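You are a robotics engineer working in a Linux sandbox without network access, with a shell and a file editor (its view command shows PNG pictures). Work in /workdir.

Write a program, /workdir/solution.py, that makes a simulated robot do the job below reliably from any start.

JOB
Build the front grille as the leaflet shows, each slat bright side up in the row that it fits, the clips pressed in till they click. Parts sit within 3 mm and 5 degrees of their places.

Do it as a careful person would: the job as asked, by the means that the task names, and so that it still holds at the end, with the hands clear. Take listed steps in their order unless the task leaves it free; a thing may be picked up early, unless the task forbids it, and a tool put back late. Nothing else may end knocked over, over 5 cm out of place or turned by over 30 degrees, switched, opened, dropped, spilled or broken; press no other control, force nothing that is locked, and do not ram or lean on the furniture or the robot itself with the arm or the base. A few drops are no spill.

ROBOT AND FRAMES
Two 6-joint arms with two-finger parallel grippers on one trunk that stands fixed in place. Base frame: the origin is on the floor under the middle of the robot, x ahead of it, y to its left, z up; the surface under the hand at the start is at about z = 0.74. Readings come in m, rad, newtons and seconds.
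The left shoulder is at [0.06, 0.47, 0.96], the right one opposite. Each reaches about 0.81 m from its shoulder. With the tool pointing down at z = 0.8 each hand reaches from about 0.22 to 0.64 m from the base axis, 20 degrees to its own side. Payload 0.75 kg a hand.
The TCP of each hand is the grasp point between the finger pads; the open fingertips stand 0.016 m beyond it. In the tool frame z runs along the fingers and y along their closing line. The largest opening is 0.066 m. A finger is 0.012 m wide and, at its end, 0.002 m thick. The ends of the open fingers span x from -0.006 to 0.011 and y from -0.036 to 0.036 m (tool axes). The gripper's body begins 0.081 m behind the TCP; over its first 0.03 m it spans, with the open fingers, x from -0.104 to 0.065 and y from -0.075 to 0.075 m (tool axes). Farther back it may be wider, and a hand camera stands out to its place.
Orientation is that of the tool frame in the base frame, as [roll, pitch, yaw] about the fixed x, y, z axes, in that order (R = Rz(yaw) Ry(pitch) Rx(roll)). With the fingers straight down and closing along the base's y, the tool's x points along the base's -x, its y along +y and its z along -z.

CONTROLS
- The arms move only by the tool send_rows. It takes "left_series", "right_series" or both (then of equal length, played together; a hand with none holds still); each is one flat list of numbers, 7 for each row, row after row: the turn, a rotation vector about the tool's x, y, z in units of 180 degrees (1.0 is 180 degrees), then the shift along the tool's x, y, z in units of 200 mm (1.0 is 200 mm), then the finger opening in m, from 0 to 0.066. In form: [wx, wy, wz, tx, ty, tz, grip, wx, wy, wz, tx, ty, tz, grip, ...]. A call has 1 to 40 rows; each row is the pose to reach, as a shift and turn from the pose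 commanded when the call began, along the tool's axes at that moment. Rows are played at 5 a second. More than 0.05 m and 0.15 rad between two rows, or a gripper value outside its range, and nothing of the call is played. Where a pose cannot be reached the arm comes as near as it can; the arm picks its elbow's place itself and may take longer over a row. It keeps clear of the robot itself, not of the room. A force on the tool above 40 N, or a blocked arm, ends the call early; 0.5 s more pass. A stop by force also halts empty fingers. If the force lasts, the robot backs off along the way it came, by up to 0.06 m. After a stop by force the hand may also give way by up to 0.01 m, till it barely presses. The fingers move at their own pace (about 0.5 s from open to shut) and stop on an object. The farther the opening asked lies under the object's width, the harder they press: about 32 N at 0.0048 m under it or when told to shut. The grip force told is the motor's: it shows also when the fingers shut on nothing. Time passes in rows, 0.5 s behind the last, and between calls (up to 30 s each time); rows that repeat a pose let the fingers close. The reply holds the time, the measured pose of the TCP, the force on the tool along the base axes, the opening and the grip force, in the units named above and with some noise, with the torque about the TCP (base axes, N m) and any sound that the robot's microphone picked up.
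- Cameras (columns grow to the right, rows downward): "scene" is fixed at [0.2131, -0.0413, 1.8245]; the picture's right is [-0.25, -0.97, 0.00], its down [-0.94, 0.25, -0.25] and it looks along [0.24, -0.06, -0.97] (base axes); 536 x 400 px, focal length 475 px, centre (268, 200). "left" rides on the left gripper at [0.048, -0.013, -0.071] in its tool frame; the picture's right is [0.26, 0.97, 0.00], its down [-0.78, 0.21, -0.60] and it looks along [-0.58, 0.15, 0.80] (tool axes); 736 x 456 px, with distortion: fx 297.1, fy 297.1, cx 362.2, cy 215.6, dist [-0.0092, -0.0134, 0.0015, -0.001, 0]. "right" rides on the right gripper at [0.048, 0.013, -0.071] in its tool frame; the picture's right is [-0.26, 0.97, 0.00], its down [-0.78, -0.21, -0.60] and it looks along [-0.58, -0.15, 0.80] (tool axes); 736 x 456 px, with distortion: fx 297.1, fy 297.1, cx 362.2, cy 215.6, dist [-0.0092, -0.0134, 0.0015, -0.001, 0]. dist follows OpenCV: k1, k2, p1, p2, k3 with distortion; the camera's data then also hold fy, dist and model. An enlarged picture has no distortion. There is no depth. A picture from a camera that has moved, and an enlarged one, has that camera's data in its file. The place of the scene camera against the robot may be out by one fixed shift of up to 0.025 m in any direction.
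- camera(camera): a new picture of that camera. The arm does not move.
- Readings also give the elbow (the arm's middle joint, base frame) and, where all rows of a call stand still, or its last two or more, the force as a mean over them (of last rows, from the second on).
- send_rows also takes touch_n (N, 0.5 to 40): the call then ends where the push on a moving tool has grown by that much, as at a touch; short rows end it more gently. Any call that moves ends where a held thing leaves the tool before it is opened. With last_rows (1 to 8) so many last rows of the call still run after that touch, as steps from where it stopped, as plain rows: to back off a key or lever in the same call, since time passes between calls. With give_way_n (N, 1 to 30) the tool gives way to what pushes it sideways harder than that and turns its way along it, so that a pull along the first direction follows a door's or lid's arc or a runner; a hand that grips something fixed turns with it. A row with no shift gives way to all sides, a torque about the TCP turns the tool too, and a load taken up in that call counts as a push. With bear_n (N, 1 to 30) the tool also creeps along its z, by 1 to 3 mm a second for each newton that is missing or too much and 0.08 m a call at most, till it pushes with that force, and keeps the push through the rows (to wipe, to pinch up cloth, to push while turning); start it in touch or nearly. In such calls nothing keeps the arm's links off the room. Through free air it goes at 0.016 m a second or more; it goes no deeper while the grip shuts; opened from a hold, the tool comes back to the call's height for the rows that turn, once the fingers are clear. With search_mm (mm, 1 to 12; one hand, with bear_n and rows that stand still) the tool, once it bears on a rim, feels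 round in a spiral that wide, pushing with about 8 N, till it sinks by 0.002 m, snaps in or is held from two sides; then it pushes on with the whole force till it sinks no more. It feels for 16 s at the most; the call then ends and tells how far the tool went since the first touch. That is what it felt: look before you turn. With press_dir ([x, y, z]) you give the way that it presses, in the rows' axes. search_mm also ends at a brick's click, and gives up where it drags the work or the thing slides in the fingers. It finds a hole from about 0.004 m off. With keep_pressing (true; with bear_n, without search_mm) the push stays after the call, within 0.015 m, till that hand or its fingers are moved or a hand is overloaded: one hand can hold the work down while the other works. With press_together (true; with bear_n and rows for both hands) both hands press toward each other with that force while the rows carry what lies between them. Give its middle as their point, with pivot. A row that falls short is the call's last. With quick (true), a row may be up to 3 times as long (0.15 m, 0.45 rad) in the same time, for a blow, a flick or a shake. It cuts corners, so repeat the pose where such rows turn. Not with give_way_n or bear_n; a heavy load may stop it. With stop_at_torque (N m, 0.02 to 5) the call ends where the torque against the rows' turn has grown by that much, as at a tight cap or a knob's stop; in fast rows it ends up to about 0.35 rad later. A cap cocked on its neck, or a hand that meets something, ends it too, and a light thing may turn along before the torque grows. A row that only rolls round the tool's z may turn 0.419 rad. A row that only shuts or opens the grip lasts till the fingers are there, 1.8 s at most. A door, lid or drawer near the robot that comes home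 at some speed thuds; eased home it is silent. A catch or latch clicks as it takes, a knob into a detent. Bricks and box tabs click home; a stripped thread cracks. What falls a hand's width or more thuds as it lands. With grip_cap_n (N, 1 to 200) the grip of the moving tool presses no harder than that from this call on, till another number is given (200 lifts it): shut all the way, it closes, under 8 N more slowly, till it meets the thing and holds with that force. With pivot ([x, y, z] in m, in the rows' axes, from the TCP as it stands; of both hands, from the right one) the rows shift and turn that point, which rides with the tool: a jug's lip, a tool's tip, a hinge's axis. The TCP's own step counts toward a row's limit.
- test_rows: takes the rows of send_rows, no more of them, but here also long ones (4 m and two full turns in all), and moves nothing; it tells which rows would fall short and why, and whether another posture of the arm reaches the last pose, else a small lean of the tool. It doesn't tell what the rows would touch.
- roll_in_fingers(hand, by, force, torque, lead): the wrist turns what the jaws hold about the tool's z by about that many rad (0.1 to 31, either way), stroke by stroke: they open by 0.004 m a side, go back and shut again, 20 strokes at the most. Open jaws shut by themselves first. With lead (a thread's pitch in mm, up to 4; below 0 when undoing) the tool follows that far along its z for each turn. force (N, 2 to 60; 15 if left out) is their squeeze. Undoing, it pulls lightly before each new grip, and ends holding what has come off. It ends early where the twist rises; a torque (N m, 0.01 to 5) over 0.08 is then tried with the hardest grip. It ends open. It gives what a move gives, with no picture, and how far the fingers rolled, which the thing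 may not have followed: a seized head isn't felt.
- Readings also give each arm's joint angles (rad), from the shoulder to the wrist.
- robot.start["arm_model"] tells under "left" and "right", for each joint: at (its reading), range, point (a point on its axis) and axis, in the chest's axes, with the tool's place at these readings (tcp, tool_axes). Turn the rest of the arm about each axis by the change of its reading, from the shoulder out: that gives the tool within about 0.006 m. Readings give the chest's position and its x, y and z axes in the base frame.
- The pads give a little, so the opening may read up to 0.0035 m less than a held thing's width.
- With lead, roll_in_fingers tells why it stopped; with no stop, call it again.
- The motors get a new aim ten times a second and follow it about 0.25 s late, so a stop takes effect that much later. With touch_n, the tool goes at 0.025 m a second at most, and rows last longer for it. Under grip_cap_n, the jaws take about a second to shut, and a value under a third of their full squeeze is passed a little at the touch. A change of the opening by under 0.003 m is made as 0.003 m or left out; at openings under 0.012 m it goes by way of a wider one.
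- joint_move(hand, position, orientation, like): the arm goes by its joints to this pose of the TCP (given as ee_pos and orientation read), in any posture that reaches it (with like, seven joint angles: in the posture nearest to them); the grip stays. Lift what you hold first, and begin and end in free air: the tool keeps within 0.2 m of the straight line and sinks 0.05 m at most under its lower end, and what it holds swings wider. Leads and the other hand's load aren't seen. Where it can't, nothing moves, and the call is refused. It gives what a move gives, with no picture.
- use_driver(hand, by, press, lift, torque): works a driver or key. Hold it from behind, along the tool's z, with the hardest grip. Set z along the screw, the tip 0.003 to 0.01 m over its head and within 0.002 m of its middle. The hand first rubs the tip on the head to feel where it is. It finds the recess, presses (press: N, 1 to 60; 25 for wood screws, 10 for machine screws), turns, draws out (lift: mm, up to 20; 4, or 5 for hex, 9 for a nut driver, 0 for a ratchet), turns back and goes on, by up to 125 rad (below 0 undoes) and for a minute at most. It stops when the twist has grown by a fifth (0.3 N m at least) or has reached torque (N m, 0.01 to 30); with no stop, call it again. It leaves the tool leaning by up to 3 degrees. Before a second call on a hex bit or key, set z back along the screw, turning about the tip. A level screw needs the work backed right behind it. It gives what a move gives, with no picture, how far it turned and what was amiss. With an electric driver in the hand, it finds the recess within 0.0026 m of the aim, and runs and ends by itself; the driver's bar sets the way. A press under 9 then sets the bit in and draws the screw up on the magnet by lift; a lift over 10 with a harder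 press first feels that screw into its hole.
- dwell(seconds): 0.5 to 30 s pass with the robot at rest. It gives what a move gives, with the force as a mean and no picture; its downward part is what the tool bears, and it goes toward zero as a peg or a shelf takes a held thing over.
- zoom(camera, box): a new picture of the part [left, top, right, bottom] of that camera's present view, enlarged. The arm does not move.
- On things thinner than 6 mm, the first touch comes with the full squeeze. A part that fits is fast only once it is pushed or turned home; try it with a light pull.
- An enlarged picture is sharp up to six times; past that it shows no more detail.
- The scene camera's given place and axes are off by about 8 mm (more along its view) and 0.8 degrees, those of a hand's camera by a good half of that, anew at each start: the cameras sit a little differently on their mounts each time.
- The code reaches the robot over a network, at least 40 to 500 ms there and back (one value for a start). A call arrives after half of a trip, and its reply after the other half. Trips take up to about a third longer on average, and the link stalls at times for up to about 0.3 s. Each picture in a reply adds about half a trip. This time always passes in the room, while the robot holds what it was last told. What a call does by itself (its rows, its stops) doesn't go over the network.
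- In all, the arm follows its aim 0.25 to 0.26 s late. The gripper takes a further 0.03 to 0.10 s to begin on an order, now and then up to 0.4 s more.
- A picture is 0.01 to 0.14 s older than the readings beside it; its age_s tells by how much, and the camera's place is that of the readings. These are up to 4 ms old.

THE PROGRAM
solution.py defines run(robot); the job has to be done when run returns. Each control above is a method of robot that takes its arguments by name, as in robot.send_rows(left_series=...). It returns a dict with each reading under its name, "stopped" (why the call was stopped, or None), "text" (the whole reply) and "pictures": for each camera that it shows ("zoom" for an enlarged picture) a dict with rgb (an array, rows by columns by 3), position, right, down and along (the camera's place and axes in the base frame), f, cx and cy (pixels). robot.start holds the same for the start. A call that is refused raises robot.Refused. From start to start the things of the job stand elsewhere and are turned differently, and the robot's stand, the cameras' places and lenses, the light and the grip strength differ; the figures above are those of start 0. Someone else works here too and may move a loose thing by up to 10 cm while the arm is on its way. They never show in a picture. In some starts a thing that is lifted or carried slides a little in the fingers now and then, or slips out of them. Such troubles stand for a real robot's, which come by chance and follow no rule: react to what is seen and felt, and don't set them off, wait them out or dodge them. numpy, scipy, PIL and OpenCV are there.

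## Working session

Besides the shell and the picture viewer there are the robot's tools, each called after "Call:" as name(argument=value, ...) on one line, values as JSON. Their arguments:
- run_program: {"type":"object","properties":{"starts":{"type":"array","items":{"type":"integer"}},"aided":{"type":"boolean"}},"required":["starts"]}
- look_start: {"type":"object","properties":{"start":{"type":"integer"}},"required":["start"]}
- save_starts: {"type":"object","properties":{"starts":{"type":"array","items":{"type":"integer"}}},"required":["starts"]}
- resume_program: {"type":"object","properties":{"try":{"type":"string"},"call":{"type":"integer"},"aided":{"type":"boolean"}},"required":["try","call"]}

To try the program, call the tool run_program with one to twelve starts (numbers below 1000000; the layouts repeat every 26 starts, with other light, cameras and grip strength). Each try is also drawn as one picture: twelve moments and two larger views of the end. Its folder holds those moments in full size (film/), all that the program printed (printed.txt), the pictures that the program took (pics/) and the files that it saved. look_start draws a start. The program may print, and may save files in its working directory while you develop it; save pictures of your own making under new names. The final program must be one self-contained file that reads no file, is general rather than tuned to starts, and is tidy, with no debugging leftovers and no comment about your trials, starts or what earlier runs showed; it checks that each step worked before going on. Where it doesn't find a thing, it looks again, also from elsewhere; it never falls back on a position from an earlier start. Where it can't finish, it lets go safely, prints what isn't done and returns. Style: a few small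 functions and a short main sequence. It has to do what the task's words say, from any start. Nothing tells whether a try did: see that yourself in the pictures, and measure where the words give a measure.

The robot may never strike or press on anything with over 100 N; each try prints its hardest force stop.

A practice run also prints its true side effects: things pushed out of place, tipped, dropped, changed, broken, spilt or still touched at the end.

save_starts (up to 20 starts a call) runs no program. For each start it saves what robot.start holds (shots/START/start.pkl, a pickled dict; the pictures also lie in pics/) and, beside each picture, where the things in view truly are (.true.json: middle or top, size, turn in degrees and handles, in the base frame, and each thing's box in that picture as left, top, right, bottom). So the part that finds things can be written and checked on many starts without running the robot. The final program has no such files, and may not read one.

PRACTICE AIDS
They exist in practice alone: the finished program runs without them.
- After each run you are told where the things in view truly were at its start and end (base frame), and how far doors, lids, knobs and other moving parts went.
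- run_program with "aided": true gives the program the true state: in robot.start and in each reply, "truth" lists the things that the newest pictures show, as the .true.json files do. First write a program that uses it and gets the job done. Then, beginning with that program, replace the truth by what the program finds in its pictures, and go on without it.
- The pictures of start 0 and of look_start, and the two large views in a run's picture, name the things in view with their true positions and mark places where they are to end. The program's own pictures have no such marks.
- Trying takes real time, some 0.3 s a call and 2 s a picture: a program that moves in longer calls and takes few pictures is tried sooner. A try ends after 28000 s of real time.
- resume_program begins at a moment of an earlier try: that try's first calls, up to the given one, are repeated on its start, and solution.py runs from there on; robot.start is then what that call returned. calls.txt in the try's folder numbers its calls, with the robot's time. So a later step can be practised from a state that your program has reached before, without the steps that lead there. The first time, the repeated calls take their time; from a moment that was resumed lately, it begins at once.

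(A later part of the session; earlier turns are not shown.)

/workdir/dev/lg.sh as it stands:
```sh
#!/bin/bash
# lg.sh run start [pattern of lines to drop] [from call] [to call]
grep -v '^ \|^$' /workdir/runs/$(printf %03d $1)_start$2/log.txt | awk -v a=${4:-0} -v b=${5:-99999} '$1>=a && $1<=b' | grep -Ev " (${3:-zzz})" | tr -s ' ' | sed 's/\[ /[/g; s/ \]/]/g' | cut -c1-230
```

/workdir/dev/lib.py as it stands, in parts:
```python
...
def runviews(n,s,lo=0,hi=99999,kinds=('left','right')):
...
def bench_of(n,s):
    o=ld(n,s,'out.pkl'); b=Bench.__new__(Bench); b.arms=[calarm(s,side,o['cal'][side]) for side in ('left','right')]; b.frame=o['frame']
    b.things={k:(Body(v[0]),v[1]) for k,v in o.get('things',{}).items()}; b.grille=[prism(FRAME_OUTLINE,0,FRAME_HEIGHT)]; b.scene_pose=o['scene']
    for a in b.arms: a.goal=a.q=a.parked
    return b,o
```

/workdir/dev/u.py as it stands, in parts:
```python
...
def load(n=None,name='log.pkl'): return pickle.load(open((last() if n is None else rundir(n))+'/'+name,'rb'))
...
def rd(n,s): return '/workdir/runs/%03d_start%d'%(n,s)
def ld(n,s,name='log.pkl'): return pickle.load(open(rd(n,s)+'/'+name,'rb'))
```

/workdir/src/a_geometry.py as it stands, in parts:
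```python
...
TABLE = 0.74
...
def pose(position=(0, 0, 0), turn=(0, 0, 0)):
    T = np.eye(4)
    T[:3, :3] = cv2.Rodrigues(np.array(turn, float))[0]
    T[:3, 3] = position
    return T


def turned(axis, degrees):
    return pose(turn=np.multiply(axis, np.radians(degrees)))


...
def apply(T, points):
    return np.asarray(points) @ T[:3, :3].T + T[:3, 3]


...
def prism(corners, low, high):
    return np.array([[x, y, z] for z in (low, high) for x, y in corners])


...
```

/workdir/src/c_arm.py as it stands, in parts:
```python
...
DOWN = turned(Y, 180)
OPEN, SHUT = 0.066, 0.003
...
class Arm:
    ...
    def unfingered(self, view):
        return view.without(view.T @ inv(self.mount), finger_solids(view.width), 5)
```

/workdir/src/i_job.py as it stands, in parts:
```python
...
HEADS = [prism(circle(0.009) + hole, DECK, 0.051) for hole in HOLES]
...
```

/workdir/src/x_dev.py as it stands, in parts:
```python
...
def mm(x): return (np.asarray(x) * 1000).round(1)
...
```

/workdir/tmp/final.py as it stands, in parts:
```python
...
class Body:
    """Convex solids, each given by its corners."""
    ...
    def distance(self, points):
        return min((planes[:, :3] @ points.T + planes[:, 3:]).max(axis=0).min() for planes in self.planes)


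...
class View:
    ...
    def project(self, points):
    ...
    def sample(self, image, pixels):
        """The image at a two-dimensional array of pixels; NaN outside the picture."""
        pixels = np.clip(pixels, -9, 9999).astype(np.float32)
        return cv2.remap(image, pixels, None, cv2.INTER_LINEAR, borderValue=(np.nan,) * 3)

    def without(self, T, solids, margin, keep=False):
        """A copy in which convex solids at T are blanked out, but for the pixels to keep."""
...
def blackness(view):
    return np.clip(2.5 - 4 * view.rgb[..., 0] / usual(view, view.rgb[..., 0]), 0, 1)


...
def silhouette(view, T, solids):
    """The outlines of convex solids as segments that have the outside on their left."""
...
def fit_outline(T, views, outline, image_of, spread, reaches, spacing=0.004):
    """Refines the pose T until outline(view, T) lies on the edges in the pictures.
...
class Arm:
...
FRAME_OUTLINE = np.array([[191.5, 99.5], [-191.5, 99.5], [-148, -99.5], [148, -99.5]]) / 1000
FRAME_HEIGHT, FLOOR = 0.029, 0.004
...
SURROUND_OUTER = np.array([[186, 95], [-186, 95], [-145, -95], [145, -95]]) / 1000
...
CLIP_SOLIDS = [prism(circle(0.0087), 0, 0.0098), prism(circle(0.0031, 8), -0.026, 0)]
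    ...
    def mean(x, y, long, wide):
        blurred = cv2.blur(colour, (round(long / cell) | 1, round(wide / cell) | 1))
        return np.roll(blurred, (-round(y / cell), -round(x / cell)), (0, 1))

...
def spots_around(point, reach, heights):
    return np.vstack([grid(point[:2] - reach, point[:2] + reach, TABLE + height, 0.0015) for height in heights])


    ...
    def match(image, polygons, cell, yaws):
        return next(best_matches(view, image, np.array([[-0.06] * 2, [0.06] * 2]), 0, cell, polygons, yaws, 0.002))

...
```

```bash
cd /workdir && dev/lg.sh 69 1074 'things|around|hint|surround|SEATED|head' 0 90 | cut -c1-200; dev/lg.sh 69 1074 'things|around|hint|surround|SEATED|head|low' 399 1260 | cut -c1-150 | head -170
```

```text
6 find frame 0.98 [435.4 -77.9 746.1]
79 calibrated left 11 [0.7 1.4 1. 1. 2.2 1. 0.9 1.5 1.5 1.5 1.5]
79 calibrated right 11 [0.9 0.6 1.2 0.9 1.5 0.7 1.4 0.7 0.8 1.3 1.2]
84 fingers 0.99 [-0.1 -0.1 0.5 0.4 -1.6 -5.2]
89 fingers 1.0 [-0.1 0.1 0.7 0.5 0.3 1.9]
89 ===== slat 1 0
399 ===== clip 1 0
419 clip 0.73 0.38 [403.1 92.1 28.] [0.95 0.27 0.16]
419 clip 0.67 0.3 [389. 86.9 19.3] [0.13 -0.26 -0.96]
419 hardness []
429 clip 0.99 0.68 [593.5 27.8 9.5] [0.01 0.97 0.22]
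429 clip 0.61 0.34 [594. 16.4 -0.3] [0.06 0.1 -0.99]
429 hardness [2.8]
429 plan 8.5 l [0. 0. 1.7] 32 c7.1 0.029; l [0. 0. 1.7] 32 c1.4 0.026;
438 settle [-0.6 -0.1 -0.2 -3.2 -2.9 -2.2]
439 miss [-0.9 -0.5 -0.] 0.8
440 grip 5 17.0 4.8 975.7
441 grip 200 16.4 27.6 976.9
441 closed left 16.4 17.0 [-0.5 -3.2 0.2 8.9 0.9 -4.]
443 stand 0.0
446 held 0.77 0.68 [1.3 1.3] 4 [0.4 -0.2]
446 plan 1.7 l [1.3 -0. 2.4] 37 c0.0 None; l [1.3 -0. 2.4] 37 c1.7 0.026;
450 settle [-0.6 -0.3 0.3 0.9 -1.2 -1.2]
462 held 0.77 0.69 [0.2 0.2] 0 [0. -0.4]
462 plan 1.8 l [1.5 -0. 2.4] 37 c0.0 None; l [1.5 -0. 2.4] 37 c1.8 0.026;
466 settle [-1.3 0.2 -0.1 -1.1 3.2 -5.2]
478 held 0.77 0.68 [-0.2 -0.4] 0 [0.2 0.]
478 plan 1.8 l [1.1 -0. 2.2] 38 c0.0 None; l [1.1 -0. 2.2] 38 c1.8 0.026;
482 settle [0.1 0.1 -0.4 -2.4 2.4 -2.7]
494 held 0.76 0.68 [0.6 -0.] 0 [0. -0.2]
494 plan 1.8 l [1.6 -0. 1.8] 37 c0.0 None; l [1.6 -0. 1.8] 37 c1.8 0.026;
498 settle [0.1 -0.6 -0.2 -1.7 2.7 -4.6]
510 held 0.76 0.68 [-0.4 0.2] 2 [0.2 0.]
510 plan 1.9 l [1.3 -0. 2.2] 39 c0.0 None; l [1.3 -0. 2.2] 39 c1.9 0.026;
514 settle [0.6 -0. 0.5 -2.6 -0.7 -4.8]
551 settle [-0.1 -0.2 -0.5 -1.5 -0.3 1.]
556 press 18.0 [0.3 -0.9 -1.8] [-3.0, 4.9, 22.0] [0. 0.8] [0. -0. -1.] 1
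557 ===== clip 2 0
578 clip 0.73 0.34 [397.5 90. 21.4] [0.96 0.29 0.01]
578 clip 0.67 0.38 [385.6 84.1 15.] [0.1 -0.33 -0.94]
578 hardness []
588 clip 0.97 0.64 [643.2 -210.6 14.2] [0.12 -0.96 0.25]
588 clip 0.68 0.27 [645.9 -197. 17.6] [0.16 0.14 -0.98]
588 hardness [4.6]
588 plan 15.9 r [3.2 0. 2.6] 53 c11.5 0.029; r [3.2 0. 2.6] 53 c4.4 0.026;
596 settle [1.7 0.6 0.6 1.8 -11. -2.]
597 miss [0.4 0.5 0.3] 0.5
598 grip 5 17.4 4.2 1317.8
599 grip 200 16.4 30.1 1319.0
599 closed right 16.4 17.0 [-0.4 -1.5 -0.2 4.2 -2.5 1.8]
601 stand 0.0
604 held 0.73 0.67 [1. 1.7] 0 [0.8 0.8]
604 plan 4.4 r [2.4 -0. 4.] 53 c0.0 None; r [2.4 -0. 4.] 53 c4.4 0.026;
608 settle [-0.4 -0. -1.1 -4.5 -0.4 0.5]
644 settle [-0.1 0.5 0.7 2.4 3.1 -0.4]
654 press 38.0 [1.2 -1.2 -2.] [0.7, -3.2, 18.4] [-6.5 8.4] [0. 0. -1.] 1
655 ===== clip 3 0
676 clip 0.73 0.47 [405. 89.4 14.2] [-0.01 0.01 -1.]
676 clip 0.68 0.34 [386.9 80.5 5.4] [0.99 0.14 0.08]
676 hardness []
686 clip 0.99 0.34 [644.2 -132.6 18.5] [0.01 0.18 -0.98]
686 clip 0.91 0.74 [647.8 -101.9 14.] [-0.79 0.56 0.23]
686 hardness [3.0, 13.3]
686 plan 21.4 r [-1.5 0. -8.8] 160 c7.5 0.019; l [-3.2 0. 2.6] 52 c0.0 None; l [-3.2 0. 2.6] 52 c4.9 0.026;
694 settle [-0.3 -0.2 -0. 1.9 -2.2 1.1]
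695 miss [0.2 -0.4 -0.6] 0.6
696 grip 5 0.0 11.6 1536.1
697 grip 200 0.0 11.7 1537.3
697 closed right 0.0 6.6 [1.2 -1.3 -0.3 -0.4 7.5 2.2]
699 TROUBLE the fingers did not get hold of the part 
713 ===== clip 3 1
733 clip 0.74 0.36 [399.4 87.5 8.1] [0.86 0.31 0.4]
733 clip 0.66 0.25 [374.4 81.4 22.7] [0.94 0.28 0.18]
733 hardness []
743 clip 0.99 0.37 [644.4 -132.6 18.7] [-0. 0.17 -0.99]
743 clip 0.93 0.72 [648.1 -101.9 13.9] [-0.79 0.56 0.23]
743 hardness [3.8, 13.4]
743 plan 25.2 r [1.5 0. -8.8] 160 c11.2 0.019; l [-3.2 0. 2.6] 52 c0.0 None; l [-3.2 0. 2.6] 52 c4.9 0.026;
751 settle [-0.7 -0.6 -1.5 -1.4 10.6 -2.4]
752 miss [1.7 1. 0.7] 1.9
756 settle [-0.8 0.9 -0.4 1.4 0.5 2.3]
757 miss [-2.6 -2.4 -2.7] 3.7
761 settle [-1.7 -1.2 -2.5 -5.1 10.6 1.2]
762 miss [0.4 2.2 1.4] 1.6
763 grip 5 0.0 23.4 1677.8
764 grip 200 0.0 24.0 1679.0
764 closed right 0.0 6.6 [0.4 -2. -1.9 1.3 -1.1 3.5]
766 TROUBLE the fingers did not get hold of the part 
780 ===== clip 3 2
800 clip 0.99 0.32 [645.2 -132.6 18.9] [0. 0.18 -0.98]
800 clip 0.94 0.7 [648.9 -102.1 14.1] [-0.8 0.55 0.23]
800 hardness [2.6, 14.0]
800 plan 21.8 r [-1.5 0. -8.8] 160 c7.8 0.019; l [-3.2 0. 2.6] 52 c0.0 None; l [-3.2 0. 2.6] 52 c5.0 0.026;
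808 settle [-0.6 -0.9 -2.9 1.1 8. 0.3]
809 miss [0.8 -0. 1.5] 1.7
813 settle [1.1 0.7 1.4 3.8 -1. 1.2]
814 miss [0.2 0.4 0.3] 0.4
815 grip 5 0.0 0.1 1779.9
816 grip 200 0.0 0.1 1781.0
816 closed right 0.0 6.6 [0.2 0.1 -0.2 -6.2 -0.7 -0.4]
818 TROUBLE the fingers did not get hold of the part 
832 ===== clip 3 3
852 clip 0.94 0.73 [649. -101.9 13.7] [-0.8 0.55 0.24]
852 clip 0.88 0.7 [649.2 -130.7 13.5] [-0.92 -0.28 0.26]
852 clip 0.72 0.28 [662.8 -131.7 16.] [0.08 -0.07 -0.99]
852 hardness [8.6, 10.7]
861 clip 0.99 0.33 [645.2 -132.7 19.1] [0.02 0.18 -0.98]
861 clip 0.93 0.73 [648.8 -102.1 14.2] [-0.8 0.55 0.23]
861 hardness [8.6, 10.7]
871 clip 0.73 0.27 [402.1 90.9 12.4] [0.92 0.28 -0.27]
871 clip 0.67 0.24 [381.7 82.2 12.] [-0.07 -0.32 -0.94]
871 clip 0.61 0.17 [371.5 83. 36.7] [0. 0. 1.]
871 hardness [8.6, 10.7]
880 hardness [8.6, 10.7]
889 hardness [8.6, 10.7]
889 shifts 16.5 None 17.0 [-30. -100.] 17.6 [-60. -100.] 17.7 [0. -180.] [18.5]
889 plan 42.0 r [-0. -2. 5.] 90 c28.0 0.027; l [-3.2 0. 2.6] 52 c0.0 None; l [-3.2 0. 2.6] 52 c4.9 0.026;
898 settle [0.1 -0.8 -0.2 1.1 0.4 -1.8]
899 miss [1.3 -0.5 1.2] 1.5
900 grip 5 11.8 3.1 1999.2
901 grip 200 9.9 27.8 2000.4
901 closed right 9.9 9.8 [1.7 0.6 -0.9 0.2 6.8 9.]
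903 stand 0.0
906 held 0.75 0.68 [-0.9 2.] 58 [0. 0.6]
906 plan 13.9 r [3. -1. 5.] 90 c0.0 None; l [-3.2 0. 2.6] 52 c0.0 None; l [-3.2 0. 2.6] 52 c4.9 0.026;
914 settle [-1. 0.5 0.5 0.1 0.3 -5.]
915 miss [1.1 0.5 1.] 1.4
916 grip 5 17.4 5.6 2050.5
917 grip 200 16.7 30.1 2051.7
917 closed left 16.7 17.0 [-0.3 0.1 -1.2 -1.4 -0.9 -6.9]
923 held 0.76 0.57 [-1.3 0.1] 2 [1. 0.]
923 plan 4.9 l [-5.1 -0. 3.4] 55 c0.0 None; l [-5.1 -0. 3.4] 55 c4.9 0.026;
928 settle [0.2 -0.6 0.8 1. -4. -1.2]
965 settle [-0.4 0.4 -0.2 2.7 1.8 4.7]
968 press 10.0 [0.5 -0.4 -1.4] [-3.7, -4.0, 20.8] [0. 0.] [0. 0. -1.] 1
969 ===== clip 4 0
989 clip 0.99 0.59 [649.6 -130.5 13.5] [-0.93 -0.29 0.21]
989 hardness [12.6]
999 clip 0.71 0.31 [401. 90.9 25.2] [0. 0. 1.]
999 clip 0.69 0.34 [384.6 80.5 6.] [0.91 0.26 0.31]
999 hardness [12.6]
1008 hardness [12.6]
1017 hardness [12.6]
1017 shifts 10.6 None 10.6 [-30. -100.] 10.9 [-30. -180.] 11.0 [-60. -180.] [12.6]
1017 plan 35.7 r [-3.2 0. 2.6] 52 c31.5 0.024; r [-3.2 0. 2.6] 52 c4.2 0.026;
1026 settle [0.2 0.7 0.6 1.6 -1. -2.4]
1027 miss [-5.7 5.8 -5.5] 9.4
1028 TROUBLE the fingers did not get hold of the part 
1039 ===== clip 4 1
1059 clip 0.99 0.61 [649.8 -120.3 13.6] [-0.92 -0.31 0.24]
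1059 hardness [13.5]
1069 clip 0.74 0.29 [398.7 91.5 25.9] [0.97 0.23 -0.04]
1069 clip 0.71 0.4 [385.6 82.5 10.9] [0.86 0.11 -0.5]
1069 hardness [13.5]
1078 hardness [13.5]
1087 hardness [13.5]
1096 hardness [13.5]
1096 shifts 9.2 [-60. -100.] 9.9 [-30. -180.] 10.0 [-60. -180.] 10.1 [-30. -100.] [13.5]
1105 settle [0.8 0.7 2. 4.2 -4.5 -3.6]
1106 miss [-0.2 0.3 -0.3] 0.4
1107 pinched 15.8
1109 dragged 15.8 [-0.6 0.2 -0.3]
1122 ===== clip 4 2
1142 clip 0.73 0.24 [405.6 95.4 21.8] [0.5 0.12 -0.86]
1142 clip 0.68 0.35 [379.1 80.4 9.] [0.89 0.32 0.31]
1142 hardness []
1152 clip 0.99 0.61 [590.7 -221. 14.] [-0.93 -0.3 0.22]
1152 clip 0.7 0.33 [555.5 -229.8 13.2] [-0.26 0.01 -0.97]
1152 clip 0.67 0.32 [550.6 -195.5 0.9] [-0.16 0.94 0.3]
1152 clip 0.66 0.15 [557.4 -206.8 29.1] [0. 0. 1.]
1152 hardness [7.9]
1152 plan 37.0 r [3.2 0. 2.6] 53 c32.4 0.024; r [3.2 0. 2.6] 53 c4.6 0.026;
1160 settle [-1. 0.2 -0.1 0.6 7.4 -1.9]
1161 miss [-5.3 6.6 -6.] 9.9
1162 TROUBLE the fingers did not get hold of the part 
1174 ===== clip 4 3
```

```bash
cd /workdir && grep -n "^def \|^class " src/e_parts.py | tr '\n' ' '; echo; sed -n '/^def spot_clips/,/^def spot_fallen_clip/p' src/e_parts.py
```

```text
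18:def spot(view, image, height, cell, polygons, yaws, area=AREA): 24:def off_frame(view): 30:def spot_frame(view, area, spread): 43:def fit_stand(views, T, reach): 48:def spot_stand(view): 54:def spot_rest(view): 59:def spot_leaflet(view, frame): 72:def spot_surround(view): 76:def spot_slats(view, area=AREA): 90:def spot_clips(view): 100:def spot_fallen_clip(view, frame): 110:def end_choices(views, T, width): 130:def bar_ends(views, T, width): 137:def measure_slat(views, T): 160:def surround_edges(*_): 165:def clip_edges(view, T): 169:def redness(view): 173:def spots_around(point, reach, heights): 177:def measure_clips(views, near): 212:def measure_fallen_clip(views, near): 243:def measure_held(view, tool, held): 
def spot_clips(view):
    """Rough places of small black things: those that stand free, then those next to what is blanked out."""
    for blank in (1, 0):
        image = narrow(view, np.nan_to_num(blackness(view), nan=blank), 0.04) * np.isfinite(view.light)
        matches = best_matches(view, image, AREA, TABLE + 0.02, 0.002, [circle(0.007)], [0], 0.014)
        for score, T in itertools.islice(matches, 6):
            if score > 0.45 and T[0, 3] > 0.24:
                yield T[:3, 3], not blank


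def spot_fallen_clip(view, frame):
```

```bash
cd /workdir && cat dev/lib.py dev/m49.py dev/m14.py; ls dev | tr '\n' ' '
```

```text
import glob,json,pickle,time,sys,os
for f in sorted(glob.glob('/workdir/src/[a-w]_*.py')): exec(compile(open(f).read(),f,'exec'))
exec(open('/workdir/src/x_dev.py').read())
from u import mont,gam,rd,ld
def pic(f):
    p=json.load(open(f)); p['rgb']=cv2.imread(f[:-4]+'png')[...,::-1].copy()
    for k in ('position','right','down','along','dist'):
        if k in p: p[k]=np.array(p[k],float)
    return p
def pics(n,s,kind='*'): return [pic(f) for f in sorted(glob.glob(rd(n,s)+f'/pics/*_{kind}.json')) if 'true' not in f]
class Fake:
    def __init__(s,start): s.start=pickle.load(open(f'/workdir/shots/{start%26}/start.pkl','rb')); s.queue=[]
    def camera(s,camera): return {'pictures':{camera:s.queue.pop(0)}}
    def zoom(s,camera,box): return {'pictures':{'zoom':s.queue.pop(0)}}
def asview(arm,p): arm.robot.queue=[p]; return arm.look()
def draw(view,T,outline,im=None,col=(0,255,0),spacing=0.004):
    im=gam(np.nan_to_num(view.rgb)).copy() if im is None else im
    P,_=along(*outline(view,T),spacing)
    for u in view.project(apply(T,P)):
        if abs(u).max()<5000: cv2.circle(im,(int(round(u[0])),int(round(u[1]))),1,col,-1)
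    return im
def stitched(o):
    t=o['tiles']; p=dict(t[0]); p['rgb']=np.vstack([np.hstack([t[0]['rgb'],t[1]['rgb']]),np.hstack([t[2]['rgb'],t[3]['rgb']])]); return p
def survey(s): return ld(15 if s<12 else 16,s,'out.pkl')
def things(s): return json.load(open(f'/workdir/shots/{s%26}/pics/000_scene.true.json'))['things']
def calarm(s,side,c):
    a=Arm(Fake(s),side); a.base,a.offsets,a.mount,a.tip=c['base'],c['offsets'],c['mount'],c['tip']; return a
def runarm(n,s,side,c):
    f=Fake(s); f.start['pictures'][side]=pics(n,s,side)[0]; a=Arm(f,side); a.base,a.offsets,a.mount,a.tip=c['base'],c['offsets'],c['mount'],c['tip']; return a
def runviews(n,s,lo=0,hi=99999,kinds=('left','right')):
    "calibrated hand views of a run, by call number"
    o=ld(n,s,'out.pkl'); files=sorted((f for f in glob.glob(rd(n,s)+'/pics/*.json') if 'true' not in f),key=lambda f:int(os.path.basename(f).split('_')[0]))
    calls=[(i+1,e) for i,e in enumerate(o['log']) if e[0] in('camera','zoom')]; files=files[len(files)-len(calls):]; out=[]
    for (c,e),f in zip(calls,files):
        side=e[1]['camera']
        if lo<=c<=hi and side in kinds:
            p=pic(f)
            if side=='scene': v=View(p,o['scene'])
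            else:
                a=calarm(s,side,o['cal'][side]); a.given_mount=o['given'][side] if 'given' in o else a.given_mount
                a.take(next(x[2] for x in o['log'][c-1::-1] if side+'_grip_width' in x[2])); v=asview(a,p); v.tool=v.T@inv(a.mount)
            v.call,v.side,v.pic=c,side,p; out.append(v)
    return out,o
def rect(v,T,lo,hi,z,cell):
    return np.nan_to_num(v.sample(v.rgb,v.project(apply(T,grid(lo,hi,z,cell)))))[::-1]
def bench_of(n,s):
    o=ld(n,s,'out.pkl'); b=Bench.__new__(Bench); b.arms=[calarm(s,side,o['cal'][side]) for side in ('left','right')]; b.frame=o['frame']
    b.things={k:(Body(v[0]),v[1]) for k,v in o.get('things',{}).items()}; b.grille=[prism(FRAME_OUTLINE,0,FRAME_HEIGHT)]; b.scene_pose=o['scene']
    for a in b.arms: a.goal=a.q=a.parked
    return b,o
from lib import *
def bench_at(n,s,call):
    b,o=bench_of(n,s); vs,_=runviews(n,s,call-80,call,('scene',))
    t=[v.pic for v in vs if v.pic['f']<1500][-4:]
    b.scene=View(stitched({'tiles':t}),o['scene']); b.note_things(b.scene); b.grille[1:]=[prism(SURROUND_OUTER,0,0.04),*HEADS]; return b,o
def lying(p,z): return axes_along(np.array(p)/1000+TABLE*Z,-np.array(z))@turned(Y,-90)
def show(b,T,k=8):
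    things=b.obstacles()+around_clip(b,T,[])
    for h in sorted(takes_of(b.arms,clip_part(),T,things),key=lambda h:h.cost)[:k]:
        q=h.arm.solve(h.tool,LEEWAY); rel=inv(T)@h.tool@inv(h.grasp.pose)
        print(h.arm.side[0],mm(apply(h.grasp.pose,TIP)),'lean',int(np.degrees(np.arccos(-h.grasp.pose[2,2]))),'cost %.1f'%h.cost,'crowd %.1f'%crowding(clip_part(),T,h,things),'open',h.opening,'tilt',int(np.degrees(np.arccos(-h.tool[2,2]))),'roll',int(np.degrees(np.arcsin(h.tool[2,1]))),'skew',int(np.degrees(np.arccos(rel[2,2].clip(-1,1)))),q[[1,2,4]].round(2))
if __name__=='__main__':
    b,o=bench_at(57,1017,961); show(b,lying([649.5,11.9,8.9],[-0.97,0.11,0.23])); print()
    b,o=bench_at(57,1018,788); show(b,lying([648.4,26.8,7.8],[0.77,0.6,0.22])); print()
    for i in range(799,803): print(o['log'][i][0],len(o['log'][i][1].get('left_series',[]))//7,o['log'][i][2]['text'][-330:])
from lib import *
ims=[]
for n,s,c in eval(sys.argv[1]):
    v=runviews(n,s,c,c,('left','right','scene'))[0][0]; im=cv2.resize(gam(v.rgb),(533,330)); cv2.putText(im,f'{n} {s} {c}',(5,20),0,0.6,(255,0,0),2); ims.append(im)
while len(ims)%3: ims.append(ims[0]*0)
cv2.imwrite('/workdir/tmp/m.png',np.vstack([np.hstack(ims[i:i+3]) for i in range(0,len(ims),3)])[...,::-1])
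aims.py base0.py c1.py c2.py c3.py c4.py c5.py c6.py c7.py cal.pkl cal2.pkl cal3.pkl cam0.py cl.py d32.pkl drops.py e1.py e2.py e3.py e4.py e5.py e6.py e7.py e8.py e9.py ed.py far.sh final.py fing0.py h1.py h2.py hard0.pkl hard1.pkl kin0.py kin1.py kin2.py lat0.py lg.sh lib.py loc0.py m1.py m10.py m11.py m12.py m13.py m14.py m15.py m16.py m17.py m18.py m19.py m2.py m20.py m21.py m22.py m23.py m24.py m25.py m26.py m27.py m28.py m29.py m3.py m30.py m31.py m32.py m33.py m34.py m35.py m36.py m37.py m38.py m39.py m4.py m40.py m41.py m42.py m43.py m44.py m45.py m46.py m47.py m48.py m49.py m5.py m50.py m51.py m6.py m7.py m70.py m71.py m72.py m73.py m74.py m75.py m76.py m8.py m9.py mkres.py p1.py p2.py p3.py p4.py p5.py p6.py q1.py q10.py q11.py q2.py q3.py q4.py q5.py q6.py q7.py q8.py q9.py r1.py r2.py r3.py r4.py r5.py real.py s0.py s1.py s10.py s2.py s3.py s4.py s5.py s6.py s7.py s8.py s9.py sm.py t1.py t2.py t3.py u.py v1.py v2.py 
```

```bash
cd /workdir && sed -n '165,275p' src/e_parts.py; cd dev && python3 m14.py "[(69,1074,680),(69,1074,683),(69,1074,686),(69,1074,846),(69,1074,849),(69,1074,852)]" 2>&1 | tail -3; grep -n camera ../runs/069_start1074/calls.txt | awk -F: '$1>670 && $1<690 || $1>840 && $1<862' | cut -c1-40 | tr '\n' ';'
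```

```text
def clip_edges(view, T):
    return silhouette(view, T, [CLIP_SOLIDS[0], CLIP_SOLIDS[1] * [1, 1, 0.8] - 0.005 * Z])


def redness(view):
    return view.rgb[..., 0]


def spots_around(point, reach, heights):
    return np.vstack([grid(point[:2] - reach, point[:2] + reach, TABLE + height, 0.0015) for height in heights])


def measure_clips(views, near):
    """The poses of the clips around a point, the nearest first."""
    def black(points, radius):
        shades, seen = [], 0
        for view in views:
            size, pixels = 1 + int(2 * radius * view.f / norm(view.T[:3, 3] - near)), view.project(points)
            shades.append(view.sample(cv2.blur(np.nan_to_num(blackness(view), nan=0.8), (size, size)), pixels))
            seen += np.isfinite(view.sample(view.light, pixels))
        shades = np.nan_to_num(shades)
        return (shades.min(axis=0) + shades.mean(axis=0)) / 2 * (seen >= 2)

    def fit(guess, outline, tilt):
        spread = [0.003, 0.003, 0.003, tilt, tilt, 0]
        return fit_outline(guess @ pose(-0.005 * Z), views, outline, redness, spread, (8, 4, 3, 3), 0.0015)

    spots = spots_around(near, 0.045, np.arange(0.006, 0.044, 0.002))
    scores, clips = black(spots, 0.007), []
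    while scores.max() > 0.6:
        head = spots.reshape(-1, 3)[scores.argmax()]
        if head[2] > TABLE + 0.028:
            T, share = fit(pose(head), lambda view, T: silhouette(view, T, CLIP_SOLIDS[:1]), 0)
            if abs(T[2, 3] - TABLE - 0.0335) < 0.003:
                T[2, 3] = TABLE + 0.0365
        else:
            lying = [pose(head) @ turned(Z, yaw) @ turned(Y, 80) for yaw in range(0, 360, 5)]
            shanks = np.array([apply(T, np.outer(np.linspace(-0.029, -0.009, 9), Z)) for T in lying])
            T, share = max(fit(lying[black(shanks, 0.002).mean(axis=1).argmax()], clip_edges, 0.15),
                           fit(pose(head) @ DOWN, clip_edges, 0.03), key=lambda option: option[1])
        LOG('clip', round(scores.max(), 2), round(share, 2), mm(T[:3, 3] - [0, 0, TABLE]), T[:3, 2].round(2))
        if share > 0.28 and share + scores.max() > 1.22:
            clips.append(axes_along(T[:3, 3], -T[:3, 2]) @ turned(Y, -90) if abs(T[2, 2]) < 0.9 else T)
        scores[norm(spots[..., :2] - head[:2], axis=-1) < 0.016] = 0
    return sorted(clips, key=lambda T: norm(T[:2, 3] - near[:2]))


def measure_fallen_clip(views, near):
    """The pose, at any tilt, of a clip on the grille near a point; None if the views show none."""
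    def cover(T):
        total = 0
        for view, image in zip(views, images):
            mask = np.zeros(image.shape, np.uint8)
            for solid in CLIP_SOLIDS:
                cv2.fillConvexPoly(mask, cv2.convexHull(np.int32(16 * view.project(apply(T, solid)))), 1, shift=4)
            total += image[mask > 0].sum() * (norm(view.T[:3, 3] - near) / view.f) ** 2
        return total / len(views) / 0.0003 - 30 * max(0, TABLE + 0.005 - apply(T, -0.026 * Z)[2])

    def at(step):
        return rough @ pose(0.003 * step[:3], [*0.2 * step[3:], 0])

    images = [np.nan_to_num(duskiness(view)) for view in views]
    images = [image - cv2.blur(image, (61, 61)) - 0.2 for image in images]
    spots = spots_around(near, 0.025, np.arange(0.01, 0.052, 0.0015))
    shades = [view.sample(cv2.blur(image, (25, 25)), view.project(spots)) for view, image in zip(views, images)]
    head = pose(spots.reshape(-1, 3)[np.nan_to_num(shades).sum(axis=0).argmax()])
    rough = max((head @ turned(Z, yaw) @ turned(Y, tilt) @ pose(-0.005 * Z)
                 for tilt in range(10, 180, 15) for yaw in range(0, 360, 10)), key=cover)
    T = at(minimize(lambda step: -cover(at(step)), np.zeros(5), method="Nelder-Mead",
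                    options={"initial_simplex": np.eye(6, 5), "xatol": 0.03, "fatol": 0.002}).x)
    LOG('fallen', round(cover(T), 2), mm(T[:3, 3] - [0, 0, TABLE]), T[:3, 2].round(2))
    if cover(T) < 0.2:
        return None
    if T[2, 2] > 0 and apply(T, 0.005 * Z)[2] < TABLE + 0.0235:  # between the slats, where only its top is lit
        T[2, 2:] = 0.22, TABLE + FLOOR + 0.0083
    return axes_along(T[:3, 3], -T[:3, 2]) @ turned(Y, -90)


def measure_held(view, tool, held):
    """Where a clip lies in the fingers, from a side view; None if the view does not show it."""
    def match(image, polygons, cell, yaws):
        return next(best_matches(view, image, np.array([[-0.06] * 2, [0.06] * 2]), 0, cell, polygons, yaws, 0.002))

    low, high = np.percentile(redness(view), (3, 70))
    dark, side = np.clip(1 - 2 * (redness(view) - low) / (high - low), -0.5, 0.5), turned(X, 90)
    view.T = inv(tool @ side) @ view.T
    clear, fingers = match(dark, [FINGER_SIDE], 0.0002, np.arange(-3, 3.1, 0.5))
    view.T = inv(fingers) @ view.T
    dark[np.isnan(view.without(inv(side), finger_solids(0.01), 2).light)] = 0
    head = side @ pose(apply(inv(side) @ held, 0.005 * Z) * [1, 1, 0])
    shapes = [apply(inv(head) @ held, solid)[:, :2] for solid in CLIP_SOLIDS]
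    shapes = [shape[ConvexHull(shape).vertices] for shape in shapes]
    rough = np.degrees(yaw_of(match(dark, shapes, 0.0006, range(0, 360, 4))[1]))
    score, seen = match(dark, shapes, 0.0002, rough + np.arange(-4, 4.1, 0.5))
    LOG('held', round(clear, 2), round(score, 2), mm(step_to(inv(side) @ head, seen)[:2]), round(np.degrees(yaw_of(seen))), mm(fingers[:2, 3]))
    if clear > 0.55 and score > 0.35 and norm(apply(side, seen[:3, 3]) - TIP) < 0.03:
        return side @ seen @ inv(head) @ held
673:673 1478.7 s camera;676:676 1483.1 s camera;680:680 1500.9 s camera;683:683 1504.7 s camera;686:686 1510.5 s camera;689:689 1520.1 s camera;846:846 1837.6 s camera;849:849 1841.8 s camera;852:852 1849.7 s camera;855:855 1868.1 s camera;858:858 1871.9 s camera;861:861 1877.7 s camera;
```

View /workdir/tmp/m.png

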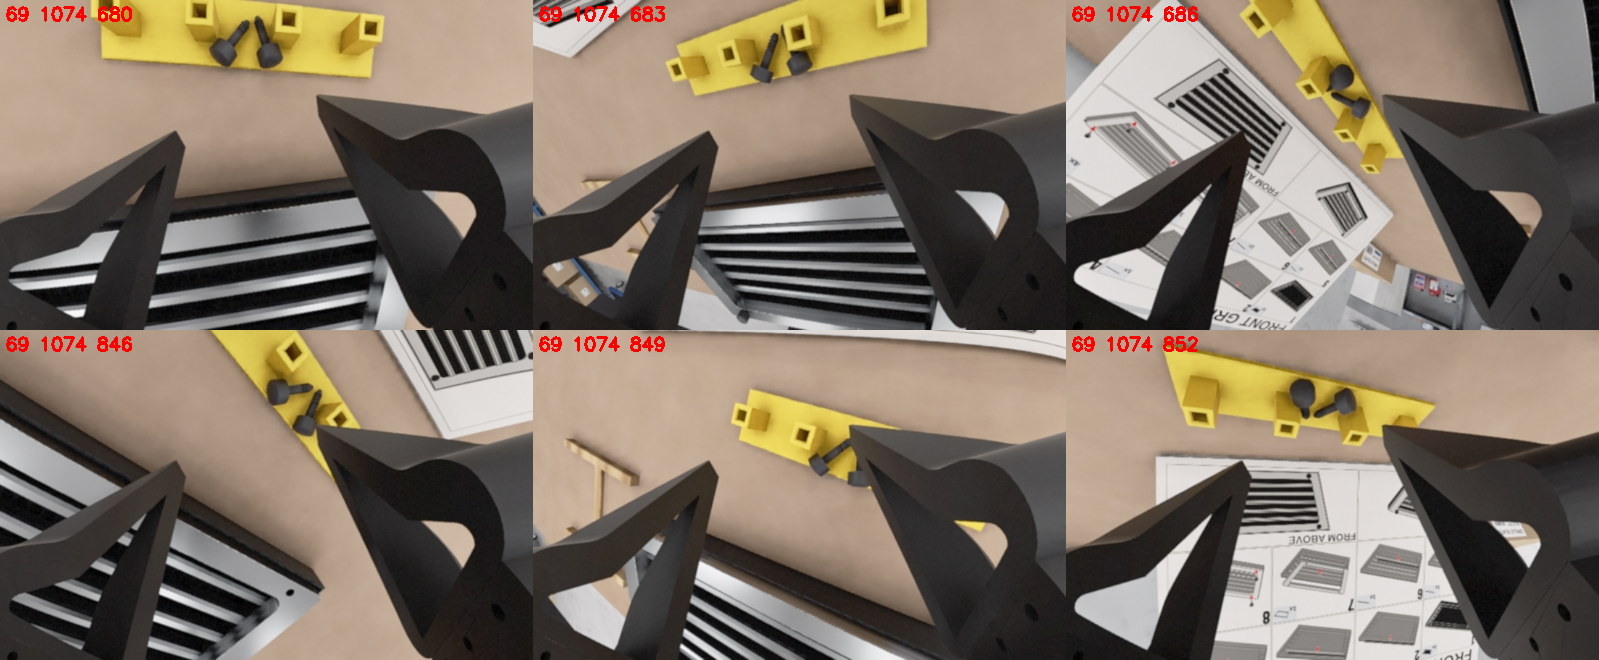

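```bash
cd /workdir && sed -n 1,25p src/a_geometry.py; nproc; cat > dev/n1.py <<'E'
from lib import *
import re,multiprocessing as mp
from scipy.ndimage import maximum_filter1d
def measure2(views, near):
    def black(points, radius):
        shades, seen = [], 0
        for view in views:
            size, pixels = 1 + int(2 * radius * view.f / norm(view.T[:3, 3] - near)), view.project(points)
            shades.append(view.sample(cv2.blur(np.nan_to_num(blackness(view), nan=0.8), (size, size)), pixels))
            seen += np.isfinite(view.sample(view.light, pixels))
        shades = np.nan_to_num(shades)
        return (shades.min(axis=0) + shades.mean(axis=0)) / 2 * (seen >= 2)
    def fit(guess, outline, tilt):
        spread = [0.003, 0.003, 0.003, tilt, tilt, 0]
        return fit_outline(guess @ pose(-0.005 * Z), views, outline, redness, spread, (8, 4, 3, 3), 0.0015)
    spots = spots_around(near, 0.045, np.arange(0.006, 0.044, 0.002))
    scores, clips = black(spots, 0.007), []
    while scores.max() > 0.6:
        head = spots.reshape(-1, 3)[scores.argmax()]
        if head[2] > TABLE + 0.028:
            opts=[fit(pose(head), lambda view, T: silhouette(view, T, CLIP_SOLIDS[:1]), 0)]; pk=[]
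        else:
            lying = [pose(head) @ turned(Z, yaw) @ turned(Y, 80) for yaw in range(0, 360, 5)]
            shanks = np.array([apply(T, np.outer(np.linspace(-0.029, -0.009, 9), Z)) for T in lying])
            sh=black(shanks, 0.002).mean(axis=1)
            pk=[k for k in np.argsort(-sh) if sh[k]==maximum_filter1d(sh,5,mode='wrap')[k]][:3]
            opts=[fit(pose(head) @ DOWN, clip_edges, 0.03)]+[fit(lying[k], clip_edges, 0.15) for k in pk]
            pk=[(k*5,round(float(sh[k]),2)) for k in pk]
        clips.append((scores.max(),head,opts,pk))
        scores[norm(spots[..., :2] - head[:2], axis=-1) < 0.016] = 0
    return clips
def job(a):
    n,s=a; out=[]
    try:
        b,o=bench_of(n,s)
    except Exception as e: return []
    L=[l for l in open(rd(n,s)+'/log.txt')]
    allv=runviews(n,s,380)[0]
    seen=set()
    for l in L:
        m=re.match(r'(\d+) clip ([\d.]+) ([\d.]+) \[(.*?)\]',l)
        if m and m[1] not in seen:
            seen.add(m[1]); c=int(m[1]); p=np.array(m[4].split(),float)/1000+TABLE*Z
            vs=[v for v in allv if v.call<=c][-3:]
            for v in vs:
                a=b.arms[v.side=='right']; a.width=OPEN
            vs=[b.arms[v.side=='right'].unfingered(v).without(b.frame,[b.grille[0],prism(SURROUND_OUTER,0,0.04),*HEADS],1) for v in vs]
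            out+=[(n,s,c,*r) for r in measure2(vs,p)]
    return out
if __name__=='__main__':
    jobs=[(n,int(d.split('start')[1])) for n in map(int,sys.argv[1].split(',')) for d in sorted(glob.glob('/workdir/runs/%03d_start*'%n))]
    with mp.Pool(4) as P: R=sum(P.map(job,jobs,1),[])
    pickle.dump(R,open('n1.pkl','wb')); print(len(R))
E
grep -n "def unfingered" -A8 src/c_arm.py; cd dev; OMP_NUM_THREADS=1 timeout 560 python3 n1.py 68,69 2>&1 | grep -v '^[0-9]* ' | tail -5
```

```text
"""Builds the front grille: five slats, the surround and four push clips.

The arms calibrate themselves on the frame's honeycomb. Parts are found with the scene
camera, measured with the hand cameras, and looked at again after every step.
Poses are 4x4 matrices; lengths are in metres.
"""
import collections
import contextlib
import copy
import heapq
import itertools
from functools import lru_cache, partial

import cv2
import numpy as np
from numpy.linalg import inv, norm
from scipy.optimize import least_squares, minimize
from scipy.spatial import ConvexHull, cKDTree
from scipy.spatial.transform import Rotation

TABLE = 0.74
X, Y, Z = np.eye(3)


class Trouble(Exception):
2
190:    def unfingered(self, view):
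191-        return view.without(view.T @ inv(self.mount), finger_solids(view.width), 5)
192-
193-
302
```

```bash
cd /workdir/dev && cat > n2.py <<'E'
from lib import *
R=pickle.load(open('n1.pkl','rb'))
rows=[]
for n,s,c,sc,head,opts,pk in R:
    old=max(opts[:2],key=lambda o:o[1]); new=max(opts,key=lambda o:o[1])
    rows.append((sc,old[1],new[1]))
    if new[1]>old[1]+0.03 and new[1]+sc>1.22 and new[1]>0.28: print('better',n,s,c,'%.2f old %.2f new %.2f'%(sc,old[1],new[1]),mm(head-TABLE*Z),old[0][:3,2].round(1),new[0][:3,2].round(1),pk)
    elif new[1]+sc>1.22 and 0.28<new[1]<0.55: print('weak',n,s,c,'%.2f %.2f'%(sc,new[1]),mm(head-TABLE*Z),new[0][:3,2].round(1),pk)
rows=np.array(rows)
np.set_printoptions(linewidth=200)
print(np.histogram2d(rows[:,0],rows[:,2],[np.arange(0.6,1.01,0.05),np.arange(0.1,0.95,0.05)])[0].astype(int))
E
python3 n2.py
```

```text
weak 68 1055 694 1.00 0.50 [562.5 -42.3   6. ] [ 0.1 -1.   0. ] [(np.int64(270), 0.91), (np.int64(155), 0.15), (np.int64(45), 0.13)]
weak 68 1059 966 0.90 0.50 [565.  81.  14.] [ 0.7 -0.7  0.2] [(np.int64(320), 0.99), (np.int64(40), 0.16), (np.int64(145), 0.09)]
better 68 1063 506 0.85 old 0.23 new 0.37 [524.1 116.7   6. ] [-0.1 -0.  -1. ] [ 0.1  1.  -0. ] [(np.int64(245), 0.84), (np.int64(85), 0.78), (np.int64(345), 0.17)]
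better 68 1064 901 1.00 old 0.30 new 0.36 [518.6   2.7   6. ] [-0.6  0.7  0.2] [ 0.7 -0.8  0. ] [(np.int64(135), 0.93), (np.int64(330), 0.78), (np.int64(345), 0.71)]
better 68 1065 675 0.99 old 0.24 new 0.57 [522.3 126.2   6. ] [ 0.1 -0.2 -1. ] [-0.9 -0.4  0.2] [(np.int64(70), 0.85), (np.int64(195), 0.83), (np.int64(280), 0.68)]
better 68 1065 777 0.99 old 0.23 new 0.57 [521.4 126.4   8. ] [ 0.1 -0.2 -1. ] [-0.9 -0.4  0.2] [(np.int64(70), 0.86), (np.int64(190), 0.85), (np.int64(280), 0.73)]
better 68 1065 777 0.83 old 0.36 new 0.43 [512.4 112.9   6. ] [-0.9 -0.4  0.1] [ 0.1  1.  -0. ] [(np.int64(215), 1.0), (np.int64(250), 0.83), (np.int64(90), 0.59)]
better 68 1065 777 0.79 old 0.31 new 0.50 [512.4 139.9  20. ] [-0.4  0.9  0.3] [0.9 0.3 0.1] [(np.int64(105), 0.96), (np.int64(260), 0.75), (np.int64(25), 0.0)]
weak 68 1065 835 0.88 0.35 [510.  112.2   6. ] [-0.   0.2 -1. ] [(np.int64(215), 1.0), (np.int64(255), 0.99), (np.int64(90), 0.85)]
better 68 1065 835 0.87 old 0.30 new 0.41 [513.  140.7   6. ] [ 0.1 -0.2 -1. ] [-0.1 -1.  -0.2] [(np.int64(95), 1.0), (np.int64(150), 0.93), (np.int64(265), 0.93)]
better 68 1065 835 0.76 old 0.36 new 0.49 [513.  157.2  14. ] [-0.1  0.  -1. ] [1.  0.1 0.2] [(np.int64(95), 0.95), (np.int64(260), 0.84), (np.int64(30), 0.0)]
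better 68 1065 835 0.75 old 0.34 new 0.65 [507.   85.2  16. ] [-0.  -0.2 -1. ] [ 1.  0. -0.] [(np.int64(260), 0.86), (np.int64(100), 0.39), (np.int64(30), 0.0)]
better 69 1069 459 0.93 old 0.24 new 0.31 [ 615.3 -202.1   14. ] [-0.  0. -1.] [-0.7  0.6  0.4] [(np.int64(215), 0.17), (np.int64(300), 0.15), (np.int64(145), 0.13)]
better 69 1074 676 0.75 old 0.38 new 0.47 [438.  101.4   8. ] [ 0.  -0.2 -1. ] [-0.3  0.9  0.2] [(np.int64(200), 0.8), (np.int64(5), 0.58), (np.int64(140), 0.0)]
better 69 1074 686 0.99 old 0.34 new 0.56 [ 645.7 -132.6   14. ] [ 0.   0.2 -1. ] [-0.9 -0.3  0.2] [(np.int64(225), 0.49), (np.int64(205), 0.42), (np.int64(180), 0.2)]
better 69 1074 743 0.99 old 0.37 new 0.57 [ 645.9 -132.6   14. ] [-0.   0.2 -1. ] [-0.9 -0.3  0.2] [(np.int64(225), 0.49), (np.int64(205), 0.41), (np.int64(330), 0.18)]
better 69 1074 800 0.99 old 0.33 new 0.55 [ 646.7 -132.6   14. ] [ 0.   0.2 -1. ] [-0.9 -0.3  0.2] [(np.int64(225), 0.5), (np.int64(205), 0.43), (np.int64(330), 0.17)]
better 69 1074 861 1.00 old 0.33 new 0.54 [ 646.7 -132.7   14. ] [ 0.   0.2 -1. ] [-0.9 -0.3  0.2] [(np.int64(225), 0.49), (np.int64(205), 0.45), (np.int64(325), 0.17)]
weak 69 1074 1152 0.79 0.49 [ 556.2 -233.     6. ] [ 0.1 -1.   0. ] [(np.int64(275), 0.83), (np.int64(95), 0.64), (np.int64(205), 0.62)]
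weak 69 1074 1152 0.75 0.52 [ 551.7 -194.     6. ] [-0.1  1.   0.1] [(np.int64(95), 0.84), (np.int64(275), 0.36), (np.int64(150), 0.22)]
better 69 1074 1152 0.74 old 0.46 new 0.49 [ 554.7 -216.5    6. ] [-0.1  1.   0.1] [ 0.1 -1.   0. ] [(np.int64(95), 0.85), (np.int64(280), 0.83), (np.int64(170), 0.58)]
better 69 1074 1194 0.79 old 0.44 new 0.52 [ 552.4 -196.9    6. ] [ 0.1 -1.   0.2] [-0.1  1.   0.1] [(np.int64(275), 0.85), (np.int64(95), 0.85), (np.int64(170), 0.67)]
weak 69 1074 1194 0.76 0.52 [ 550.9 -180.4    6. ] [-0.1  1.   0.2] [(np.int64(95), 0.85), (np.int64(275), 0.84), (np.int64(80), 0.0)]
weak 69 1074 1194 0.73 0.52 [ 549.4 -163.9    6. ] [-0.1  1.   0.2] [(np.int64(95), 0.85), (np.int64(275), 0.83), (np.int64(80), 0.0)]
weak 69 1077 545 0.97 0.53 [ 632.2 -185.4   14. ] [ 0.4 -0.9  0.2] [(np.int64(290), 0.5), (np.int64(170), 0.14), (np.int64(355), 0.13)]
[[ 1  4  8  3  0  9  3  3  3  1  0  0  0  0  0  0]
 [ 0  4 16  9  6  4  5  0  2  0  0  0  0  0  0  0]
 [ 0  3 10  9  6  5  6  6  1  0  0  0  0  0  0  0]
 [ 0  2  3  1  0  3  2  3  3  2  2  0  0  0  0  0]
 [ 0  1  4  0  0  1  2  0  0  0  0  1  0  0  0  0]
 [ 0  0  0  2  0  2  1  1  0  0  1  1  1  0  0  0]
 [ 0  0  1  0  1  0  0  0  0  2  4  6  5  0  0  0]
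 [ 0  0  0  0  0  1  0  1  3 13 10 16 19 13  3  3]]
```

```bash
cd /workdir/dev && cat > n3.py <<'E'
from lib import *
import re
rows=[]
for n in (64,65,68,69):
    for d in sorted(glob.glob('/workdir/runs/%03d_start*'%n)):
        s=int(d.split('start')[1]); o=ld(n,s,'out.pkl'); F=o['frame']; G=Body([prism(FRAME_OUTLINE,0,FRAME_HEIGHT)])
        for l in open(d+'/log.txt'):
            m=re.match(r'(\d+) clip ([\d.]+) ([\d.]+) \[(.*?)\] \[(.*?)\]',l)
            if m:
                p=np.array(m[4].split(),float)/1000+TABLE*Z; z=np.array(m[5].split(),float); sc,sh=float(m[2]),float(m[3])
                h=p+0.005*z; h[2]=TABLE+0.01
                dist=G.distance(apply(inv(F),[h]))
                rows.append((sc,sh,dist))
                if sh>0.28 and sc+sh>1.15 and (sh<0.5 or dist<0.015): print(n,s,m[1],sc,sh,mm(p-TABLE*Z),z,'dist',mm(dist),'ACCEPT' if sc+sh>1.22 else '')
rows=np.array(rows); np.set_printoptions(linewidth=200)
for sel in (rows[:,2]<0.008,rows[:,2]>=0.008): print(np.histogram2d(rows[sel,0],rows[sel,1],[np.arange(0.6,1.01,0.05),np.arange(0.1,0.95,0.05)])[0].astype(int))
E
python3 n3.py
```

```text
64 1024 883 0.98 0.63 [489.2 137.7   8.6] [0.09 0.98 0.2 ] dist 13.2 ACCEPT
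64 1024 883 0.87 0.29 [482.9 128.7  10.7] [-0.07 -0.12 -0.99] dist 4.0 
64 1024 883 0.8 0.44 [482.3 154.3   3.7] [ 0.24 -0.   -0.97] dist 8.9 ACCEPT
64 1025 464 0.92 0.38 [ 629.9 -265.8   13. ] [ 0.1  -0.97  0.23] dist 135.5 ACCEPT
65 1034 967 0.84 0.49 [ 531.3 -269.8    8.7] [-0.93 -0.35  0.12] dist 8.0 ACCEPT
65 1037 528 0.99 0.71 [542.3 130.8   9. ] [0.26 0.94 0.21] dist 12.2 ACCEPT
65 1038 843 1.0 0.34 [546.6  -4.2   8.5] [-0.5   0.87 -0.05] dist 28.7 ACCEPT
65 1038 843 0.61 0.57 [517.5 -17.3  11.3] [-0.12 -0.01 -0.99] dist 1.4 
65 1039 881 0.99 0.62 [564.9  94.5   8.7] [-0.36 -0.91  0.21] dist 9.6 ACCEPT
65 1039 1097 0.93 0.68 [565.   94.6   9. ] [-0.35 -0.91  0.22] dist 9.8 ACCEPT
68 1059 966 0.84 0.49 [560.5  82.5  13.2] [ 0.7  -0.68  0.24] dist 88.1 ACCEPT
68 1063 506 0.99 0.71 [530.1 128.7   8.6] [0.26 0.94 0.19] dist 12.2 ACCEPT
68 1064 901 1.0 0.3 [521.6   1.2  11.9] [-0.65  0.74  0.16] dist 27.8 ACCEPT
68 1065 608 0.97 0.6 [523.7 121.8   9.1] [-0.89 -0.4   0.24] dist 12.0 ACCEPT
68 1065 608 0.76 0.61 [523.7 121.7   9.1] [-0.89 -0.39  0.24] dist 12.0 ACCEPT
68 1065 675 0.96 0.61 [523.8 121.7   8.9] [-0.88 -0.4   0.24] dist 12.1 ACCEPT
68 1065 675 0.76 0.6 [523.8 121.8   8.8] [-0.88 -0.4   0.24] dist 12.1 ACCEPT
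68 1065 777 0.82 0.37 [520.1 119.    5.1] [-0.88 -0.47 -0.06] dist 8.7 
68 1065 835 0.99 0.61 [523.5 124.2   8.7] [-0.92 -0.32  0.24] dist 11.4 ACCEPT
69 1069 459 0.95 0.31 [ 619.9 -203.7   12.1] [-0.68  0.61  0.41] dist 76.0 ACCEPT
69 1072 534 0.67 0.55 [ 563.7 -203.3   -9.7] [-0.34  0.11 -0.93] dist -4.3 ACCEPT
69 1074 676 0.73 0.47 [405.   89.4  14.2] [-0.01  0.01 -1.  ] dist 2.6 
69 1074 686 0.99 0.34 [ 644.2 -132.6   18.5] [ 0.01  0.18 -0.98] dist 102.5 ACCEPT
69 1074 743 0.99 0.37 [ 644.4 -132.6   18.7] [-0.    0.17 -0.99] dist 102.7 ACCEPT
69 1074 800 0.99 0.32 [ 645.2 -132.6   18.9] [ 0.    0.18 -0.98] dist 103.5 ACCEPT
69 1074 861 0.99 0.33 [ 645.2 -132.7   19.1] [ 0.02  0.18 -0.98] dist 103.5 ACCEPT
69 1074 1194 0.73 0.54 [ 546.2 -168.4   -2.2] [-0.31  0.08 -0.95] dist -0.4 ACCEPT
[[ 1  5  0  6  8  3  5  0  0  1  0  0  0  0  0  0]
 [ 0  2  4  2 11  3  0  1  1  0  0  0  0  0  0  0]
 [ 0  0  2  4  4  7  0  1  1  0  0  0  0  0  0  0]
 [ 0  1  0  0  1  0  0  0  0  0  0  0  0  0  0  0]
 [ 0  1  1  2  0  0  0  1  0  0  0  0  0  0  0  0]
 [ 0  0  0  1  0  0  0  0  0  0  0  0  0  0  0  0]
 [ 0  0  0  0  0  0  0  0  0  0  0  0  0  0  0  0]
 [ 0  0  0  0  0  0  0  0  0  0  0  0  0  0  0  0]]
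[[ 2  8 20  9  2  0  0  0  1  0  1  0  0  0  0  0]
 [ 4 18 29 15  1  0  0  0  0  1  1  0  0  0  0  0]
 [ 0  5  9  5  0  1  0  0  0  0  1  0  0  0  0  0]
 [ 0  1  6  0  0  0  1  0  0  1  1  0  0  0  0  0]
 [ 0  0  1  2  0  1  0  1  0  1  0  0  0  0  0  1]
 [ 1  0  1  1  0  0  0  0  0  2  6  6  0  0  0  0]
 [ 0  0  0  1  1  1  0  0  2  6 16  6  7  0  0  0]
 [ 0  0  2  3  4  1  0  1  3 11 25 39 44 17  3  6]]
```

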